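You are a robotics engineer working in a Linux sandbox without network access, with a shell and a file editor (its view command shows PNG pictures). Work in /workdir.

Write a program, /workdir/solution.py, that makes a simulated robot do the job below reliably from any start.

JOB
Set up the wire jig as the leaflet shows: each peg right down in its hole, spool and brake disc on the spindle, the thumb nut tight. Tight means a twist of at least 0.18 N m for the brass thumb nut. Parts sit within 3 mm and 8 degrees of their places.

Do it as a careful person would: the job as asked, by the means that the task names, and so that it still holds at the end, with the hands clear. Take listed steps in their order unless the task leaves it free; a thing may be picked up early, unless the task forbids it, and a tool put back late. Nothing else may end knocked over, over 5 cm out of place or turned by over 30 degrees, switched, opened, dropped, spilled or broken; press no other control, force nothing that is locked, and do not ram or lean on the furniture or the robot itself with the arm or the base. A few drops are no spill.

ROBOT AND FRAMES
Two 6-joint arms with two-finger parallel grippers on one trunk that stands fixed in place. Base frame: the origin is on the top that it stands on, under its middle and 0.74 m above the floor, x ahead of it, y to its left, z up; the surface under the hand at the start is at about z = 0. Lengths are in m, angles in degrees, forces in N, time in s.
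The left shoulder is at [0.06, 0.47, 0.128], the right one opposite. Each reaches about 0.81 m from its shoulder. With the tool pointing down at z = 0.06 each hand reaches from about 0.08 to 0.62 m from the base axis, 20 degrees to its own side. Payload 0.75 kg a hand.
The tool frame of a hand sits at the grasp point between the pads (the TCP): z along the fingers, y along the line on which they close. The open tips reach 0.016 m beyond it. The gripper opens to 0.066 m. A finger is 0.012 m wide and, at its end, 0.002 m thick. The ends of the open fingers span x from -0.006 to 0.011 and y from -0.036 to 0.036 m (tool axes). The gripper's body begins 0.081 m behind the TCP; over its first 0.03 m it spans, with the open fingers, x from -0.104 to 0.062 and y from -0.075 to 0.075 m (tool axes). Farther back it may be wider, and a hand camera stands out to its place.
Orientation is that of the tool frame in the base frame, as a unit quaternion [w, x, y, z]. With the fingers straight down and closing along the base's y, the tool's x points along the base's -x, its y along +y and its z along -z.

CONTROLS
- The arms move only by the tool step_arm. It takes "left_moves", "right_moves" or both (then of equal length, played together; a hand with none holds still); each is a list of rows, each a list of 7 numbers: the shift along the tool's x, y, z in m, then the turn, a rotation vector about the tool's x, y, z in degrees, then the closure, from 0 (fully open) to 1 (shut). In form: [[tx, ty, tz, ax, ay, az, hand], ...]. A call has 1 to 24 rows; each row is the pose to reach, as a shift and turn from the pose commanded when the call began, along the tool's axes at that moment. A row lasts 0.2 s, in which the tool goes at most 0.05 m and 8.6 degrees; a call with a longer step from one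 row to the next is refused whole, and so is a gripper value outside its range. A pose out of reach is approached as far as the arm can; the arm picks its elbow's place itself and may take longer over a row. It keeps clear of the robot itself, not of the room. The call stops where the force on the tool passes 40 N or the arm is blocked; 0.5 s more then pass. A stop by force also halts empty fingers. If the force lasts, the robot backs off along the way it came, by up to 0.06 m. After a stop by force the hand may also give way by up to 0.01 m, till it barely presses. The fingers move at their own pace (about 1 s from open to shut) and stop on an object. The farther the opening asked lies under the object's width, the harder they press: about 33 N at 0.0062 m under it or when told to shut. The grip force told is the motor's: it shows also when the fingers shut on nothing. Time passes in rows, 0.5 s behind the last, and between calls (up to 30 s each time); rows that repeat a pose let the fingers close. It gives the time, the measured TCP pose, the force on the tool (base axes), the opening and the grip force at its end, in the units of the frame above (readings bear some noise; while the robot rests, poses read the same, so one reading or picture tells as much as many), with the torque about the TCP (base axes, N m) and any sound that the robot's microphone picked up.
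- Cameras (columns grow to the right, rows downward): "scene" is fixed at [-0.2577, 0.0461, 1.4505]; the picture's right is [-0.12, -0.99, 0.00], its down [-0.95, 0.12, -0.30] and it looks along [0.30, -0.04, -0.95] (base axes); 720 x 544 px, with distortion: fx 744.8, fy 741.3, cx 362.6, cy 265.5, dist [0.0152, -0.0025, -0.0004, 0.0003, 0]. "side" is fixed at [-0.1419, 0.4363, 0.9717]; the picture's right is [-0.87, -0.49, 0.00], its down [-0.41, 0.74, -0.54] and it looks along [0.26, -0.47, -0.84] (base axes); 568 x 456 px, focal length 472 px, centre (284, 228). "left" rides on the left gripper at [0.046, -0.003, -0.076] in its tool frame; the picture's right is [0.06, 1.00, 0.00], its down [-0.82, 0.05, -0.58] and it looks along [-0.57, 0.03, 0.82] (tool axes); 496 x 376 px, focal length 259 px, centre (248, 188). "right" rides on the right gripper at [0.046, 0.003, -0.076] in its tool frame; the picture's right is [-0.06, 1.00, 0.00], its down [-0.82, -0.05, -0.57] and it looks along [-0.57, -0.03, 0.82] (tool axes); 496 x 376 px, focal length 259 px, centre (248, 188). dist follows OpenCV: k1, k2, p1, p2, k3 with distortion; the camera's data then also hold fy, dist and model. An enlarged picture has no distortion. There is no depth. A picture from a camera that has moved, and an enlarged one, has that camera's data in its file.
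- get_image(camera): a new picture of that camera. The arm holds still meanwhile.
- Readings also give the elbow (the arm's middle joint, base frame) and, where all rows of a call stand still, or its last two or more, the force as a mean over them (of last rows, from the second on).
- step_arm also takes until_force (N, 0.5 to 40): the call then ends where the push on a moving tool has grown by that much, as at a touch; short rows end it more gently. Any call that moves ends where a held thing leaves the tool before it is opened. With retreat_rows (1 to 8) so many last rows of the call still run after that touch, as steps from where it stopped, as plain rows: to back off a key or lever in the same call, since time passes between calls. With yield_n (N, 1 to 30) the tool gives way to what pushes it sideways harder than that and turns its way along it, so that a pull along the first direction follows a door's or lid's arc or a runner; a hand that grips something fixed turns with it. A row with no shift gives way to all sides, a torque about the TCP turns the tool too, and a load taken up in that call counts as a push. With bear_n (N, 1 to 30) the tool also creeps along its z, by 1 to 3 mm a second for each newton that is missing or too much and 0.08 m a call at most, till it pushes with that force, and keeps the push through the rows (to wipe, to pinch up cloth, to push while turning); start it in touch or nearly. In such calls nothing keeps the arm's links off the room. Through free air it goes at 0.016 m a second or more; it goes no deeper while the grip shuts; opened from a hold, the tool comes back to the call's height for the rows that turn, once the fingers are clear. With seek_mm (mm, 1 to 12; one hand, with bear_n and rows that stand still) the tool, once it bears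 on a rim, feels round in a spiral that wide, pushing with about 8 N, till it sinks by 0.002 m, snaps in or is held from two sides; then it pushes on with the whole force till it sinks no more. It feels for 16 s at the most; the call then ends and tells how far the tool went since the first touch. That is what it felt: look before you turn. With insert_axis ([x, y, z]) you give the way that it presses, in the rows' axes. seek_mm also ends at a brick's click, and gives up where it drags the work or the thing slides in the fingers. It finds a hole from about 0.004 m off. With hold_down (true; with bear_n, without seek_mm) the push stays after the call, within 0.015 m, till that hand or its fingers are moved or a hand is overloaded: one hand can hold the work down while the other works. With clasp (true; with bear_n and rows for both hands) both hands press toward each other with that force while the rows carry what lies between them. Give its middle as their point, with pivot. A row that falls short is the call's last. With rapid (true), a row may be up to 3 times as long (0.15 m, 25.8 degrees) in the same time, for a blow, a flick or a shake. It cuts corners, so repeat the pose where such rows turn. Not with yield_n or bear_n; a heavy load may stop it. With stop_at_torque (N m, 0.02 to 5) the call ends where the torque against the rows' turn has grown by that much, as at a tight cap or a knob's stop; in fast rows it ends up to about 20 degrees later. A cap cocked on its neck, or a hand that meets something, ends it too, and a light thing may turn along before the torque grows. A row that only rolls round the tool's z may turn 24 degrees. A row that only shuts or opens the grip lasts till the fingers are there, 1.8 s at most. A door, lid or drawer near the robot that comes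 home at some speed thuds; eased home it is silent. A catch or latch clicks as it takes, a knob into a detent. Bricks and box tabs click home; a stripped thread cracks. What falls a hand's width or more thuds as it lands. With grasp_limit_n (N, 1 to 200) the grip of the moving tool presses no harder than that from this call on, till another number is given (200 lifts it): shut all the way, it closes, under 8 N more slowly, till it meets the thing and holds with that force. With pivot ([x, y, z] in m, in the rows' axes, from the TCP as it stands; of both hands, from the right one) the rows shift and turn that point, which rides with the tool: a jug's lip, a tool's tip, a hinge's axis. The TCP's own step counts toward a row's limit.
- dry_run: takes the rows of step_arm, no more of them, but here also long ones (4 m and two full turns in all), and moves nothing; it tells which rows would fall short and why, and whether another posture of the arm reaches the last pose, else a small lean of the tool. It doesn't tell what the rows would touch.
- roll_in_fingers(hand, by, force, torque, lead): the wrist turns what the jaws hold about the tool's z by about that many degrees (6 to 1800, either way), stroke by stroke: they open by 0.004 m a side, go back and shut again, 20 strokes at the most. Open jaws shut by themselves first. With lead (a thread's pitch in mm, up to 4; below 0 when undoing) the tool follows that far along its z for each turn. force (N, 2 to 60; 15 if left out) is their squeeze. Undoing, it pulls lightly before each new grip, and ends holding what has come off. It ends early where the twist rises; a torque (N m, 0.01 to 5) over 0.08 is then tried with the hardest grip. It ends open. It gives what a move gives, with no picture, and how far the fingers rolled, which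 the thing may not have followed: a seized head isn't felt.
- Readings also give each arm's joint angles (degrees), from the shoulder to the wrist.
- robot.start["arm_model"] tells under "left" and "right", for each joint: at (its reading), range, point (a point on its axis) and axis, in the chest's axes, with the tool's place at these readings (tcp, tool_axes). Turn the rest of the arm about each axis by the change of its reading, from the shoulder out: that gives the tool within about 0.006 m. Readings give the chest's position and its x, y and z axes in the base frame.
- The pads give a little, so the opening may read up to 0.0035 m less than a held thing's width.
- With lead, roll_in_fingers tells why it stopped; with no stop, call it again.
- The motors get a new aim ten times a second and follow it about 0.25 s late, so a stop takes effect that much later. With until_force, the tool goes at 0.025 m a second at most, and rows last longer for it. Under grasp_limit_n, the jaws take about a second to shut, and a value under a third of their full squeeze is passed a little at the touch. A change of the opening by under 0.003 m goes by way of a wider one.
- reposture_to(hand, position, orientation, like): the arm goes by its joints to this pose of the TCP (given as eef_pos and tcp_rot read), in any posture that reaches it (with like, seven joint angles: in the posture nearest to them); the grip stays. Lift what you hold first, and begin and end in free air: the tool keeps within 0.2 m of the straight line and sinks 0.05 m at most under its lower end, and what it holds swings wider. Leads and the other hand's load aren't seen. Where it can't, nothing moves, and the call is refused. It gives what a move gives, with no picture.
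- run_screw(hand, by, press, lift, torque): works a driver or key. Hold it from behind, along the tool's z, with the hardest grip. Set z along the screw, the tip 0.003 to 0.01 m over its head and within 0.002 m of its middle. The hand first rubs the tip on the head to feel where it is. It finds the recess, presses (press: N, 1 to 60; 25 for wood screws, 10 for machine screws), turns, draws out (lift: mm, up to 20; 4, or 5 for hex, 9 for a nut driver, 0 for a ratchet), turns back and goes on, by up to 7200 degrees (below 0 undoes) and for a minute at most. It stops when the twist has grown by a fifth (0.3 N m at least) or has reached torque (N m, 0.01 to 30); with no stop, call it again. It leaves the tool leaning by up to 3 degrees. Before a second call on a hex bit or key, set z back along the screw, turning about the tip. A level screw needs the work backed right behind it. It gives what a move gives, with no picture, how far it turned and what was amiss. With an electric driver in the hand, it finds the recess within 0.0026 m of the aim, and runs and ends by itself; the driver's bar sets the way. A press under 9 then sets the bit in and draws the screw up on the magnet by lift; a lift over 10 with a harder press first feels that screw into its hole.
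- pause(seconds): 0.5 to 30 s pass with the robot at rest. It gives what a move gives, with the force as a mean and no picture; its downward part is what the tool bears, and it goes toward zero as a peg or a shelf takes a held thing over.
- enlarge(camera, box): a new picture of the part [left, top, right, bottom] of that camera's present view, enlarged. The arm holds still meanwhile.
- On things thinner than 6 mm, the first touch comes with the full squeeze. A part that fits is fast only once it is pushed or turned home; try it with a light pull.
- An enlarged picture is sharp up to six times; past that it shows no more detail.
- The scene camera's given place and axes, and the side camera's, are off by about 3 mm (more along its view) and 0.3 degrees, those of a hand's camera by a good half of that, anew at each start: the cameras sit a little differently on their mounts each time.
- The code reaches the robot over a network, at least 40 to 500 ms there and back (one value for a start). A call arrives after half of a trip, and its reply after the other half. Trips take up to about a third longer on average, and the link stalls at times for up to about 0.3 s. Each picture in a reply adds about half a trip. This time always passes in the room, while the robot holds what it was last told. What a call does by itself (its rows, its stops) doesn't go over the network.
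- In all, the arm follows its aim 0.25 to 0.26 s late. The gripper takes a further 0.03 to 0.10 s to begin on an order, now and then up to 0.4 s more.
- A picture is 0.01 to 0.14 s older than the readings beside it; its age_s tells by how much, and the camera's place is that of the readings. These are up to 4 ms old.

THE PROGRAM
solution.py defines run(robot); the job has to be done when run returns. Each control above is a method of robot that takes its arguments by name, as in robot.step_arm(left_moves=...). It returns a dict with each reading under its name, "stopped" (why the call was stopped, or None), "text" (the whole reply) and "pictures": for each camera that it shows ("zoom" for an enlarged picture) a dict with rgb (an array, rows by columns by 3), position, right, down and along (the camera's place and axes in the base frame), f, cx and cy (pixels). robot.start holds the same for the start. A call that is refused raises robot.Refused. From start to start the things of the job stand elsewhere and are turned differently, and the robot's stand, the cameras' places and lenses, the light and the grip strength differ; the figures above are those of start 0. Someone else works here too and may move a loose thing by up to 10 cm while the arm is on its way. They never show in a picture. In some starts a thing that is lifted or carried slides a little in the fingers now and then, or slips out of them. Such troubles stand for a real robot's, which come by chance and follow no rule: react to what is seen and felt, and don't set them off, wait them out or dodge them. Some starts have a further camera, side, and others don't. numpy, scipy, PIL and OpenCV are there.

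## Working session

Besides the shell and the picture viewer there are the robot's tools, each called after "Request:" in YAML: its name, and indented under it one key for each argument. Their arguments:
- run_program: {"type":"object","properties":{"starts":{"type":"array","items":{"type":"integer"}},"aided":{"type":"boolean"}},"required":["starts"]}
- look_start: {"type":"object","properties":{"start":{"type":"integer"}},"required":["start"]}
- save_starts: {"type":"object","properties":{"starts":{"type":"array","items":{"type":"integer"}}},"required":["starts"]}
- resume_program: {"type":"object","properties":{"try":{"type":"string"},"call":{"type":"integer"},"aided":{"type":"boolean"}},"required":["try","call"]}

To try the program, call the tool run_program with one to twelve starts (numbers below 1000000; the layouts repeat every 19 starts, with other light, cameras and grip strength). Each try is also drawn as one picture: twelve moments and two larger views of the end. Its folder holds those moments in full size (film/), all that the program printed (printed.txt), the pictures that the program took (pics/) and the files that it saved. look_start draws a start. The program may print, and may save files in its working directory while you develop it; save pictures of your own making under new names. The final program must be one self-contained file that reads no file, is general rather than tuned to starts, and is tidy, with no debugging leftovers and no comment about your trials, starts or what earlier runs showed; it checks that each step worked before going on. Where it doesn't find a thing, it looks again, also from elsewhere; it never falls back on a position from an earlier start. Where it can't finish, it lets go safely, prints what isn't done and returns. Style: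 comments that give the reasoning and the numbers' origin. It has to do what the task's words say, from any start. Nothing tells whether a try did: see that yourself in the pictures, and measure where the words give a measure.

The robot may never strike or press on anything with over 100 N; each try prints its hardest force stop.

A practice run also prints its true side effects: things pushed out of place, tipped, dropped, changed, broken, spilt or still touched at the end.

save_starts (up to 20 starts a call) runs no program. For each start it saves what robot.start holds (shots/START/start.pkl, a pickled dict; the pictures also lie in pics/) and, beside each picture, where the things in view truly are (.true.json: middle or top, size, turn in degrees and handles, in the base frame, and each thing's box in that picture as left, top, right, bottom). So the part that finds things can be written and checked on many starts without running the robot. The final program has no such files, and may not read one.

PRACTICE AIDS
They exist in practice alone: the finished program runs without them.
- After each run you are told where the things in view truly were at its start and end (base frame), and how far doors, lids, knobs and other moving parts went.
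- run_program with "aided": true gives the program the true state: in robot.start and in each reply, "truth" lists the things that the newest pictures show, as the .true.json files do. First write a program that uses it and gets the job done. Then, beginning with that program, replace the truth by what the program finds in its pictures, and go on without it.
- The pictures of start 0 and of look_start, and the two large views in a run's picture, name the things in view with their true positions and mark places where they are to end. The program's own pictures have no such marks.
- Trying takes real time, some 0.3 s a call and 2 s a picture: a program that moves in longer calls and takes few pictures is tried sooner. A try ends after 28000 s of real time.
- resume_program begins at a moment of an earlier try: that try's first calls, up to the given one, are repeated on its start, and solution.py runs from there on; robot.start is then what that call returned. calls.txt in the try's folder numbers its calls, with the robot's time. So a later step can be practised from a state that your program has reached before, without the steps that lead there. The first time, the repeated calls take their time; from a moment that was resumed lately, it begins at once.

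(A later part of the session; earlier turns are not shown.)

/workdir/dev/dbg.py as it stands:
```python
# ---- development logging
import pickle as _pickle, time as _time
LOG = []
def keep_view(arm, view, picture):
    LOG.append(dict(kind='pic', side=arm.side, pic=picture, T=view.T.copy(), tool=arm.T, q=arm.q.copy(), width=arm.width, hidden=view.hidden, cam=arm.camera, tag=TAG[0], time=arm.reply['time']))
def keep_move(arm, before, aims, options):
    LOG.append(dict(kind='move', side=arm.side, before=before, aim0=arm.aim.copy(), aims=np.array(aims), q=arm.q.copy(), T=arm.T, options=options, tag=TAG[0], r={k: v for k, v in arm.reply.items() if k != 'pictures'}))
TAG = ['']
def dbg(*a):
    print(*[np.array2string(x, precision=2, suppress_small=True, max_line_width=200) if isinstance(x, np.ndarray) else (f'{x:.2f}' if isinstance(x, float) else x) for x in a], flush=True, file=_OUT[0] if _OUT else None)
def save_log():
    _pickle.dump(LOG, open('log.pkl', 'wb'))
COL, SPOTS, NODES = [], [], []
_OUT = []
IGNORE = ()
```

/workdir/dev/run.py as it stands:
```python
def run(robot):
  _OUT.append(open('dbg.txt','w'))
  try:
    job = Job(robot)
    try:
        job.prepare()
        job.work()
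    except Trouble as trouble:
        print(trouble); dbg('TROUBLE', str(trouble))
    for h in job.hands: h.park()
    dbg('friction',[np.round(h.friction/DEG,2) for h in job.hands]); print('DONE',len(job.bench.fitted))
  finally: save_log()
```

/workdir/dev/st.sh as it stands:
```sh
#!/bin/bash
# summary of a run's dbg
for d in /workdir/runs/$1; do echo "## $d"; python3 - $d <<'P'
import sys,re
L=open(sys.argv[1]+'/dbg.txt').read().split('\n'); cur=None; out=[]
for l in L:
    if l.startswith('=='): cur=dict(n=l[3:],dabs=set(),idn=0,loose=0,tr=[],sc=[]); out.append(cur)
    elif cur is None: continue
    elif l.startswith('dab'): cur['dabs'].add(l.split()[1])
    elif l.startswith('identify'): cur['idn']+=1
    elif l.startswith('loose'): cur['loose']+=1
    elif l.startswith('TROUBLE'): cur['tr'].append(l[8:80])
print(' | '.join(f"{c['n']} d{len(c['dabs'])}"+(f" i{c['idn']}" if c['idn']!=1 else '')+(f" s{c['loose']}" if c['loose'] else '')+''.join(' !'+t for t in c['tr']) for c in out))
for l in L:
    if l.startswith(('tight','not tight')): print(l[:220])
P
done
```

Request:
run_program:
  starts: [5,7,54,9]

```text
start 5: the program ran to its end; ended at 697 s after 519 calls; force stops 0; side effects: none; picture: runs/019_start5/film.png
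truly, at the start (base frame, m): large black peg middle [0.241, 0.23, 0.025], turned -91.0 degrees; large black peg middle [0.29, 0.129, 0.025], turned -91.0 degrees; medium red peg middle [0.19, 0.18, 0.025], turned -91.0 degrees; medium red peg middle [0.291, 0.229, 0.025], turned -91.0 degrees; medium red peg middle [0.24, 0.13, 0.025], turned -91.0 degrees; small white peg middle [0.191, 0.23, 0.025], turned -91.0 degrees; small white peg middle [0.29, 0.179, 0.025], turned -91.0 degrees; small white peg middle [0.19, 0.13, 0.025], turned -91.0 degrees; small white peg middle [0.24, 0.18, 0.025], turned -91.0 degrees; jig wire spool middle [0.134, -0.2, 0.013], turned -9.0 degrees; brake disc middle [0.319, -0.256, 0.005], turned -96.0 degrees; brass thumb nut middle [0.468, -0.422, 0.007], turned 8.0 degrees; leaflet middle [0.564, 0.03, 0.133], turned -97.0 degrees; peg block middle [0.24, 0.18, 0.011], turned -91.0 degrees
truly, at the end (base frame, m): large black peg middle [0.357, -0.047, 0.03], turned -90.0 degrees; large black peg middle [0.357, 0.017, 0.03], turned -91.0 degrees; medium red peg middle [0.325, -0.079, 0.03], turned -90.0 degrees; medium red peg middle [0.261, -0.015, 0.03], turned -121.0 degrees; medium red peg middle [0.325, 0.049, 0.03], turned -90.0 degrees; small white peg middle [0.293, -0.047, 0.03], turned -90.0 degrees; small white peg middle [0.389, -0.015, 0.03], turned -106.0 degrees; small white peg middle [0.293, 0.017, 0.03], turned -75.0 degrees; small white peg middle [0.325, -0.015, 0.03], turned -90.0 degrees; jig wire spool middle [0.325, -0.143, 0.031], turned -38.0 degrees; brake disc middle [0.325, -0.143, 0.049], turned -96.0 degrees; brass thumb nut middle [0.325, -0.143, 0.061], turned 36.0 degrees; peg block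 middle [0.241, 0.181, 0.011], turned -90.0 degrees
DONE 12

start 7: the program ran to its end; ended at 628 s after 519 calls; force stops 0; side effects: none; picture: runs/019_start7/film.png
truly, at the start (base frame, m): large black peg middle [0.287, 0.302, 0.025], turned -96.0 degrees; large black peg middle [0.327, 0.198, 0.025], turned -96.0 degrees; medium red peg middle [0.232, 0.257, 0.025], turned -96.0 degrees; medium red peg middle [0.337, 0.297, 0.025], turned -96.0 degrees; medium red peg middle [0.277, 0.202, 0.025], turned -96.0 degrees; small white peg middle [0.237, 0.307, 0.025], turned -96.0 degrees; small white peg middle [0.332, 0.247, 0.025], turned -96.0 degrees; small white peg middle [0.227, 0.207, 0.025], turned -96.0 degrees; small white peg middle [0.282, 0.252, 0.025], turned -96.0 degrees; jig wire spool middle [0.067, -0.308, 0.013], turned -156.0 degrees; brake disc middle [0.35, -0.297, 0.005], turned 87.0 degrees; brass thumb nut middle [0.222, -0.239, 0.007], turned 116.0 degrees; brass wire spool middle [0.48, -0.495, 0.013], turned -90.0 degrees; copper wire spool middle [0.51, -0.415, 0.013], turned -90.0 degrees; peg block middle [0.282, 0.252, 0.011], turned -96.0 degrees; stepped side panel middle [0.305, -0.873, 0.106], turned -90.0 degrees
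truly, at the end (base frame, m): large black peg middle [0.207, 0.067, 0.03], turned -141.0 degrees; large black peg middle [0.207, 0.003, 0.03], turned -126.0 degrees; medium red peg middle [0.111, 0.035, 0.03], turned -138.0 degrees; medium red peg middle [0.175, -0.029, 0.03], turned -140.0 degrees; medium red peg middle [0.175, 0.099, 0.03], turned -123.0 degrees; small white peg middle [0.239, 0.035, 0.03], turned -126.0 degrees; small white peg middle [0.143, 0.067, 0.03], turned -125.0 degrees; small white peg middle [0.175, 0.035, 0.03], turned -111.0 degrees; small white peg middle [0.143, 0.003, 0.03], turned -126.0 degrees; jig wire spool middle [0.175, -0.093, 0.031], turned -171.0 degrees; brake disc middle [0.175, -0.093, 0.049], turned 132.0 degrees; brass thumb nut middle [0.175, -0.093, 0.061], turned 3.0 degrees; peg block middle [0.282, 0.252, 0.011], turned -96.0 degrees; brass wire spool middle [0.48, -0.495, 0.013], turned -90.0 degrees; copper wire spool middle [0.51, -0.415, 0.013], turned -90.0 degrees; black earring card middle [0.171, -0.843, 0.039], turned -90.0 degrees
DONE 12

start 54: the program ran to its end; ended at 641 s after 519 calls; force stops 0; side effects: none; picture: runs/019_start54/film.png
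truly, at the start (base frame, m): large black peg middle [0.12, 0.26, 0.025], turned -102.0 degrees; large black peg middle [0.149, 0.152, 0.025], turned -102.0 degrees; medium red peg middle [0.061, 0.221, 0.025], turned -102.0 degrees; medium red peg middle [0.169, 0.25, 0.025], turned -102.0 degrees; medium red peg middle [0.1, 0.162, 0.025], turned -102.0 degrees; small white peg middle [0.071, 0.27, 0.025], turned -102.0 degrees; small white peg middle [0.159, 0.201, 0.025], turned -102.0 degrees; small white peg middle [0.051, 0.172, 0.025], turned -102.0 degrees; small white peg middle [0.11, 0.211, 0.025], turned -102.0 degrees; jig wire spool middle [0.113, -0.245, 0.013], turned -93.0 degrees; brake disc middle [0.344, -0.333, 0.005], turned 61.0 degrees; brass thumb nut middle [0.042, -0.303, 0.007], turned -139.0 degrees; brass wire spool middle [0.48, -0.545, 0.013], turned -90.0 degrees; copper wire spool middle [0.51, -0.465, 0.013], turned -90.0 degrees; peg block middle [0.11, 0.211, 0.011], turned -102.0 degrees; leaflet middle [0.388, -0.078, 0.133], turned -89.0 degrees
truly, at the end (base frame, m): large black peg middle [0.207, -0.047, 0.03], turned -102.0 degrees; large black peg middle [0.207, 0.017, 0.03], turned -101.0 degrees; medium red peg middle [0.175, -0.079, 0.03], turned -86.0 degrees; medium red peg middle [0.175, 0.049, 0.03], turned -117.0 degrees; medium red peg middle [0.111, -0.015, 0.03], turned -101.0 degrees; small white peg middle [0.175, -0.015, 0.03], turned -86.0 degrees; small white peg middle [0.143, 0.017, 0.03], turned -102.0 degrees; small white peg middle [0.239, -0.015, 0.03], turned -87.0 degrees; small white peg middle [0.143, -0.047, 0.03], turned -102.0 degrees; jig wire spool middle [0.175, -0.143, 0.031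], turned -92.0 degrees; brake disc middle [0.175, -0.143, 0.049], turned -89.0 degrees; brass thumb nut middle [0.175, -0.143, 0.061], turned -174.0 degrees; brass wire spool middle [0.48, -0.545, 0.013], turned -90.0 degrees; copper wire spool middle [0.51, -0.465, 0.013], turned -90.0 degrees; peg block middle [0.11, 0.211, 0.011], turned -102.0 degrees; leaflet middle [0.388, -0.078, 0.133], turned -89.0 degrees
DONE 12

start 9: the program ran to its end; ended at 744 s after 548 calls; force stops 0; side effects: none; picture: runs/019_start9/film.png
truly, at the start (base frame, m): large black peg middle [0.287, 0.274, 0.025], turned -74.0 degrees; large black peg middle [0.363, 0.192, 0.025], turned -74.0 degrees; medium red peg middle [0.253, 0.213, 0.025], turned -74.0 degrees; medium red peg middle [0.336, 0.288, 0.025], turned -74.0 degrees; medium red peg middle [0.315, 0.178, 0.025], turned -74.0 degrees; small white peg middle [0.239, 0.261, 0.025], turned -74.0 degrees; small white peg middle [0.349, 0.24, 0.025], turned -74.0 degrees; small white peg middle [0.267, 0.165, 0.025], turned -74.0 degrees; small white peg middle [0.301, 0.226, 0.025], turned -74.0 degrees; jig wire spool middle [0.098, -0.264, 0.013], turned -166.0 degrees; brake disc middle [0.275, -0.254, 0.005], turned 49.0 degrees; brass thumb nut middle [0.324, -0.351, 0.007], turned 131.0 degrees; brass wire spool middle [0.53, -0.545, 0.013], turned -90.0 degrees; copper wire spool middle [0.56, -0.465, 0.013], turned -90.0 degrees; peg block middle [0.301, 0.226, 0.011], turned -74.0 degrees
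truly, at the end (base frame, m): large black peg middle [0.257, 0.017, 0.03], turned -88.0 degrees; large black peg middle [0.257, -0.047, 0.03], turned -103.0 degrees; medium red peg middle [0.161, -0.015, 0.03], turned -103.0 degrees; medium red peg middle [0.225, 0.049, 0.03], turned -119.0 degrees; medium red peg middle [0.225, -0.079, 0.03], turned -102.0 degrees; small white peg middle [0.225, -0.015, 0.03], turned -103.0 degrees; small white peg middle [0.193, 0.017, 0.03], turned -119.0 degrees; small white peg middle [0.193, -0.047, 0.03], turned -89.0 degrees; small white peg middle [0.289, -0.015, 0.03], turned -89.0 degrees; jig wire spool middle [0.225, -0.143, 0.031], turned 180.0 degrees; brake disc middle [0.225, -0.143, 0.049], turned 62.0 degrees; brass thumb nut middle [0.225, -0.143, 0.061], turned 141.0 degrees; peg block middle [0.301, 0.226, 0.011], turned -74.0 degrees; brass wire spool middle [0.53, -0.545, 0.013], turned -90.0 degrees; copper wire spool middle [0.56, -0.465, 0.013], turned -90.0 degrees
DONE 12
```

```bash
cd /workdir; cp dev/lib.py good_019.py; dev/st.sh '019_*' | cut -c1-700; grep -h 'slip stop\|stroke True' runs/019_*/dbg.txt | cut -c1-130; grep -h '^identify' runs/019_*/dbg.txt | cut -c1-110 | sort -k4 | head -20
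```

```text
## /workdir/runs/019_start5
black peg 0 14.20 d1 | black peg 0 85.00 d1 | red peg 0 120.80 d1 | red peg 0 155.40 d1 | red peg 0 187.90 d1 | white peg 0 223.00 d1 | white peg 0 258.10 d1 | white peg 0 293.90 d1 | white peg 0 328.50 d1 | spool 0 363.00 d1 | brake disc 0 429.90 d1 | thumb nut 0 462.60 d1
tight [0.   0.06 0.1  0.14 0.2  0.22 0.3  0.32 0.3  0.31 0.29 0.2  0.19 0.15 0.16 0.17 0.21 0.22 0.21 0.25]
## /workdir/runs/019_start54
black peg 0 11.60 d3 | black peg 0 79.00 d1 | red peg 0 110.20 d1 | red peg 0 140.10 d1 | red peg 0 170.70 d1 | white peg 0 200.90 d1 | white peg 0 231.60 d1 | white peg 0 261.60 d1 | white peg 0 293.10 d1 | spool 0 323.60 d1 | brake disc 0 382.50 d1 | thumb nut 0 439.30 d1
tight [0.   0.21 0.18 0.21 0.07 0.2  0.16 0.15 0.21 0.2  0.16 0.27 0.15 0.3  0.46]
## /workdir/runs/019_start7
black peg 0 11.30 d4 | black peg 0 81.90 d1 | red peg 0 111.20 d1 | red peg 0 141.60 d1 | red peg 0 170.10 d2 | white peg 0 203.20 d4 | white peg 0 242.20 d1 | white peg 0 274.40 d1 | white peg 0 304.00 d1 | spool 0 333.20 d1 | brake disc 0 405.70 d1 | thumb nut 0 437.40 d1
tight [0.   0.32 0.37]
## /workdir/runs/019_start9
black peg 0 12.20 d1 | black peg 0 87.40 d1 | red peg 0 122.20 d1 | red peg 0 157.90 d3 | red peg 0 200.50 d3 | white peg 0 245.20 d2 | white peg 0 285.60 d1 | white peg 0 319.60 d2 | white peg 0 358.30 d1 | spool 0 395.10 d1 | brake disc 0 461.40 d2 i2 s1 | thumb nut 0 520.00 d1
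tight [0.   0.22 0.19 0.26 0.32 0.27 0.31 0.37]
slip stop stopped in row 8 (right hand): the torque grew by the amount asked; th -3.84 26.60
stroke True 0.00 [-0.24 -0.26 -0.22] 26.30 0.11 -157.02 157.98
slip stop stopped in row 9 (right hand): the torque grew by the amount asked; th 16.39 25.20
stroke True 0.00 [-0.69 -0.51 -0.71] 26.70 0.05 -155.61 159.39
slip stop stopped in row 16 (right hand): the torque grew by the amount asked; t 142.70 7.60
stroke True 0.00 [ 1.12  0.72 -1.85] 26.40 0.06 -158.85 156.15
slip stop stopped in row 8 (right hand): the torque grew by the amount asked; th -5.51 26.60
stroke True 0.00 [-0.68 -0.62 -1.82] 26.30 0.12 -157.95 157.05
identify spool [0.62] [-0.1  -3.06  0.  ]
identify spool [0.72] [-0.24  1.    0.  ]
identify spool [0.64] [-0.32 -0.14  0.  ]
identify brake disc [0. 0. 0. 0. 0. 0. 0. 0. 0. 0.] [-5.26 -1.95  0.  ]
identify thumb nut [0.48 0.33 0.48 0.21 0.21 0.16 0.12 0.2  0.16 0.18 0.2 ] [-0.01  0.42  0.  ]
identify red peg [0.51 0.35 0.51 0.17 0.18 0.22 0.28 0.15 0.14 0.18 0.34] [-0.58  1.62  0.  ]
identify white peg [0.51 0.45 0.51 0.13 0.15 0.26 0.26 0.13 0.15 0.23 0.28] [ 0.   -0.79  0.  ]
identify thumb nut [0.52 0.36 0.52 0.2  0.2  0.14 0.15 0.16 0.2  0.16 0.23] [-1.31  1.35  0.  ]
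identify white peg [0.52 0.37 0.52 0.16 0.11 0.23 0.27 0.1  0.14 0.26 0.22] [0.78 0.43 0.  ]
identify brake disc [0.53 0.53 0.27 0.26 0.13 0.03 0.19 0.22 0.09 0.12] [ 0.47 -2.87  0.  ]
identify red peg [0.54 0.37 0.54 0.19 0.18 0.26 0.27 0.2  0.16 0.28 0.28] [-0.22  0.4   0.  ]
identify thumb nut [0.55 0.38] [-0.42 -0.02  0.  ]
identify red peg [0.55 0.39] [0.24 0.62 0.  ]
identify black peg [0.56 0.35] [-0.02  0.23  0.  ]
identify black peg [0.56 0.4 ] [-0.6   0.97  0.  ]
identify white peg [0.57 0.4 ] [ 0.12 -1.79  0.  ]
identify red peg [0.58 0.34] [ 0.26 -0.51  0.  ]
identify white peg [0.58 0.35] [0.36 1.04 0.  ]
identify white peg [0.58 0.41] [ 0.61 -1.53  0.  ]
identify white peg [0.58 0.41] [0.43 0.89 0.  ]
```

View /workdir/runs/019_start9/film.png

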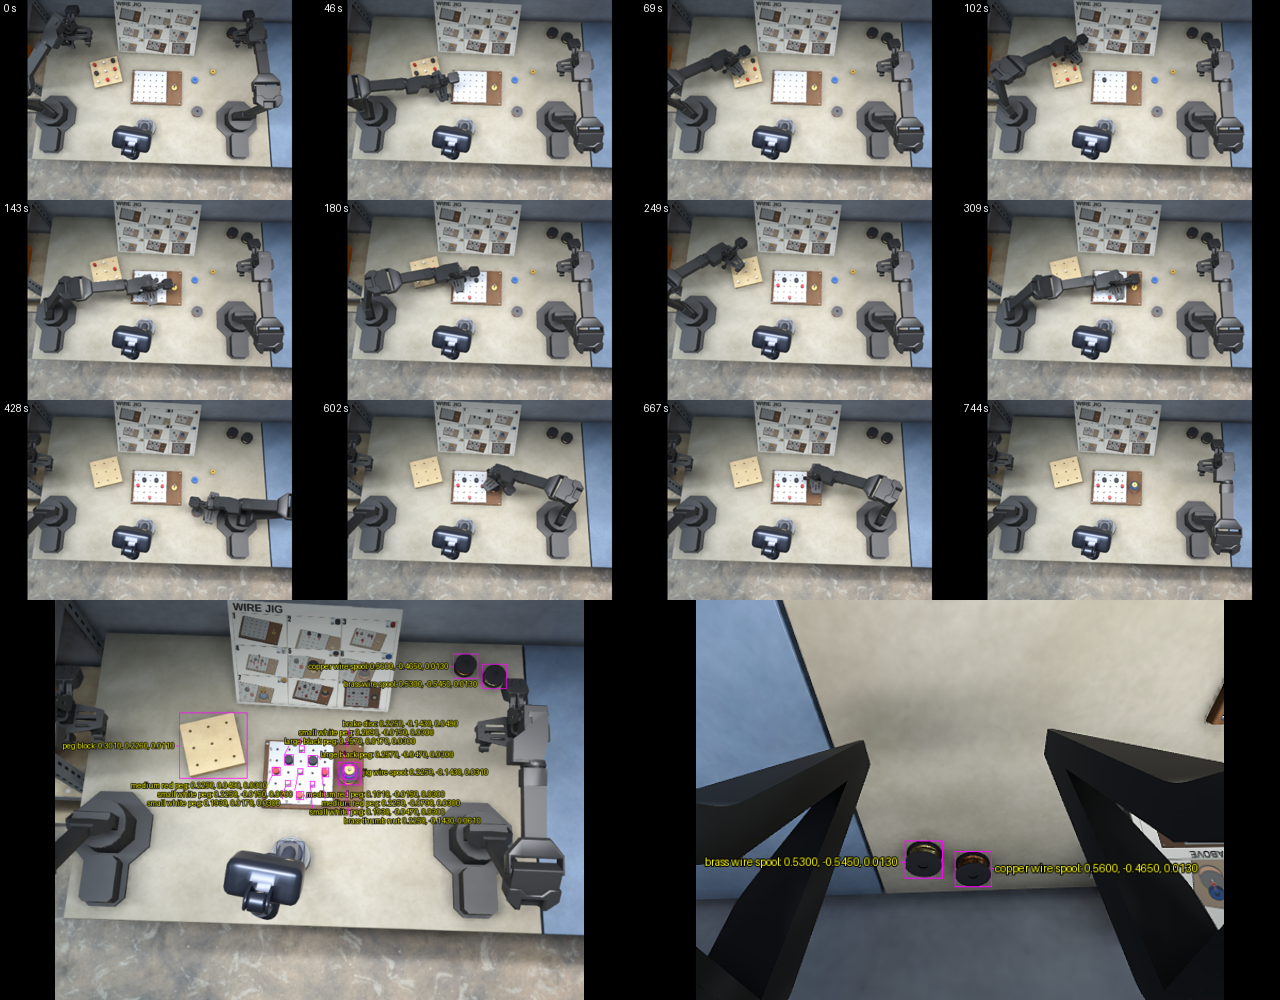

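```bash
cd /workdir; wc -l dev/src/*.py dev/dbg.py dev/run.py; ls runs
```

```text
   44 dev/src/00_head.py
  108 dev/src/10_geom.py
   84 dev/src/20_view.py
   85 dev/src/22_solid.py
   88 dev/src/23_edges.py
  120 dev/src/25_jig.py
   41 dev/src/26_leaflet.py
  228 dev/src/27_bench.py
  271 dev/src/30_arm.py
  372 dev/src/40_hand.py
  317 dev/src/50_job.py
   15 dev/dbg.py
   12 dev/run.py
 1785 total
002_start0
003_start0
004_start0
005_start1
005_start12
005_start2
005_start3
006_start0
007_start0
008_start0
009_start0
010_start0
011_start0
012_start0
013_start0
014_start0
014_start3
016_start19
016_start3
017_start38
017_start5
018_start38
019_start5
019_start54
019_start7
019_start9
```

```bash
cd /workdir/dev; cat src/00_head.py src/10_geom.py dbg.py run.py
```

```text
import math
from collections import namedtuple

import cv2
import numpy as np
from scipy.optimize import least_squares
from scipy.spatial.transform import Rotation

MM, DEG = 0.001, math.pi / 180
PIXEL_CENTRE = 0.5
DARK = 12.0
CLEAR_EDGE = 0.03
PLATE_Z = 0.026
PITCH = 0.032
HOLE_R = 0.0032
SPINDLE_X = 0.128
WRIST_TO_TCP = 0.20
NEAR_REACH, FAR_REACH = 0.14, 0.592
LIMIT_MARGIN = 6 * DEG
FULL_OPENING = 0.066
FRICTION = np.radians([0.27, 0.53, 0.47, 0.19, 0.16, 0.28])
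SAG = np.radians([0.0, -0.7, 0.0, 0.0, -0.1, 0.0])
STILL = 0.06 * DEG
ROW_SHIFT, ROW_TURN, MOST_ROWS = 0.045, 7.8 * DEG, 24
FINGER_OUTLINE = np.array([[-0.003, -0.0005, 0.017], [0.008, -0.0005, 0.017], [0.008, 0.003, 0.017],
                           [-0.022, 0.002, -0.05], [0.028, 0.002, -0.05], [0.028, 0.02, -0.05],
                           [0.028, 0.06, -0.05], [-0.022, 0.06, -0.05]])
BOARD_Z = 0.013
SPOT_NOISE = 0.2
ADAPT = 0.4
OVER_GRAIN, FAINTEST_EDGE = 2.5, 0.006
LEAFLET_SCORE = 0.45
BLOCK_Z, BLOCK_HALF = 0.021, 0.075
COLLAR_Z = 0.018
THREAD_RUN, THREAD_PITCH = 0.007, 0.00125
AREA = np.array([[-0.10, -0.60], [0.68, 0.60]])
WORTH_A_LOOK, LIKELY, SURE = 0.36, 0.45, 0.55
PAD = np.array([0.0025, 0.0, 0.012])
HOVER = 0.05
MOST_DABS = 48
DOWN = 0.002
SEARCH_POINTS = np.array([[0.1, 0.23, 0], [0.36, 0.26, 0], [0.19, 0.0, 0], [0.1, -0.22, 0], [0.36, -0.28, 0]])
WIDE = 0.052
RUNNING_GRIP = 22
UP = np.array([0.0, 0.0, 1.0])


def rot(v):
    """Rotation matrix of a rotation vector (Rodrigues' formula)."""
    x, y, z = v
    a = math.sqrt(x * x + y * y + z * z)
    if a < 1e-12:
        return np.eye(3)
    k = np.array([[0, -z, y], [z, 0, -x], [-y, x, 0]]) / a
    return np.eye(3) + math.sin(a) * k + (1 - math.cos(a)) * k @ k


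def rotvec(R):
    return Rotation.from_matrix(R).as_rotvec()


def pose(R, p):
    T = np.eye(4)
    T[:3, :3], T[:3, 3] = R, p
    return T


def inverse(T):
    return pose(T[:3, :3].T, -T[:3, :3].T @ T[:3, 3])


def apply(T, points):
    return np.asarray(points) @ T[:3, :3].T + T[:3, 3]


def shifted(T, d):
    return pose(T[:3, :3], T[:3, 3] + d)


def unit(v):
    return np.asarray(v, float) / np.linalg.norm(v)


def heading(angle):
    return np.array([math.cos(angle), math.sin(angle), 0.0])


def ring(count):
    return np.array([heading(2 * math.pi * k / count) for k in range(count)])


def wrap(angle):
    return (angle + math.pi) % (2 * math.pi) - math.pi


def at_height(p, z):
    return np.array([p[0], p[1], z])


def apart(a, b):
    """Level distance of two points."""
    return math.hypot(a[0] - b[0], a[1] - b[1])


def angle_between(a, b):
    return math.acos(np.clip(unit(a) @ unit(b), -1, 1))


def fingers_down(yaw, lean=0.0):
    """Tool axes with the camera looking along `yaw`; a positive lean points the
    fingers that way too, so that the camera's side is the lower one."""
    return rot([0, 0, yaw]) @ rot([0, -lean, 0]) @ np.diag([-1.0, 1.0, -1.0])


def between(A, B, t):
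    w = rotvec(B[:3, :3] @ A[:3, :3].T)
    return pose(rot(w * t) @ A[:3, :3], A[:3, 3] + t * (B[:3, 3] - A[:3, 3]))


def level_fit(points, marks):
    """The level shift and turn that lays the points best on the marks."""
    a, b = points - points.mean(0), marks - marks.mean(0)
    R = rot([0, 0, math.atan2(np.cross(a, b)[:, 2].sum(), (a * b).sum())])
    return pose(R, marks.mean(0) - R @ points.mean(0))


def rod(a, b, radius):
    """A cylinder from a to b, as (frame, radius, bottom, top)."""
    a, b = sorted(np.array([a, b], float), key=lambda end: end[2])
    turn = np.cross(UP, unit(b - a)) / np.sinc(angle_between(b - a, UP) / math.pi)
    return pose(rot(turn), a), radius, 0.0, np.linalg.norm(b - a)


def spin(angle):
    return pose(rot([0, 0, angle]), np.zeros(3))


def upright(place):
    return pose(np.eye(3), place)


def stands(T):
    return T[2, 2] > 0.9


def tipped(T):
    return abs(T[2, 2]) < 0.9


def box_points(low, high, spacing):
    ticks = [np.linspace(a, b, math.ceil((b - a) / spacing) + 1) for a, b in zip(low, high)]
    return np.stack(np.meshgrid(*ticks), -1).reshape(-1, 3)
# ---- development logging
import pickle as _pickle, time as _time
LOG = []
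def keep_view(arm, view, picture):
    LOG.append(dict(kind='pic', side=arm.side, pic=picture, T=view.T.copy(), tool=arm.T, q=arm.q.copy(), width=arm.width, hidden=view.hidden, cam=arm.camera, tag=TAG[0], time=arm.reply['time']))
def keep_move(arm, before, aims, options):
    LOG.append(dict(kind='move', side=arm.side, before=before, aim0=arm.aim.copy(), aims=np.array(aims), q=arm.q.copy(), T=arm.T, options=options, tag=TAG[0], r={k: v for k, v in arm.reply.items() if k != 'pictures'}))
TAG = ['']
def dbg(*a):
    print(*[np.array2string(x, precision=2, suppress_small=True, max_line_width=200) if isinstance(x, np.ndarray) else (f'{x:.2f}' if isinstance(x, float) else x) for x in a], flush=True, file=_OUT[0] if _OUT else None)
def save_log():
    _pickle.dump(LOG, open('log.pkl', 'wb'))
COL, SPOTS, NODES = [], [], []
_OUT = []
IGNORE = ()
def run(robot):
  _OUT.append(open('dbg.txt','w'))
  try:
    job = Job(robot)
    try:
        job.prepare()
        job.work()
    except Trouble as trouble:
        print(trouble); dbg('TROUBLE', str(trouble))
    for h in job.hands: h.park()
    dbg('friction',[np.round(h.friction/DEG,2) for h in job.hands]); print('DONE',len(job.bench.fitted))
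  finally: save_log()
```

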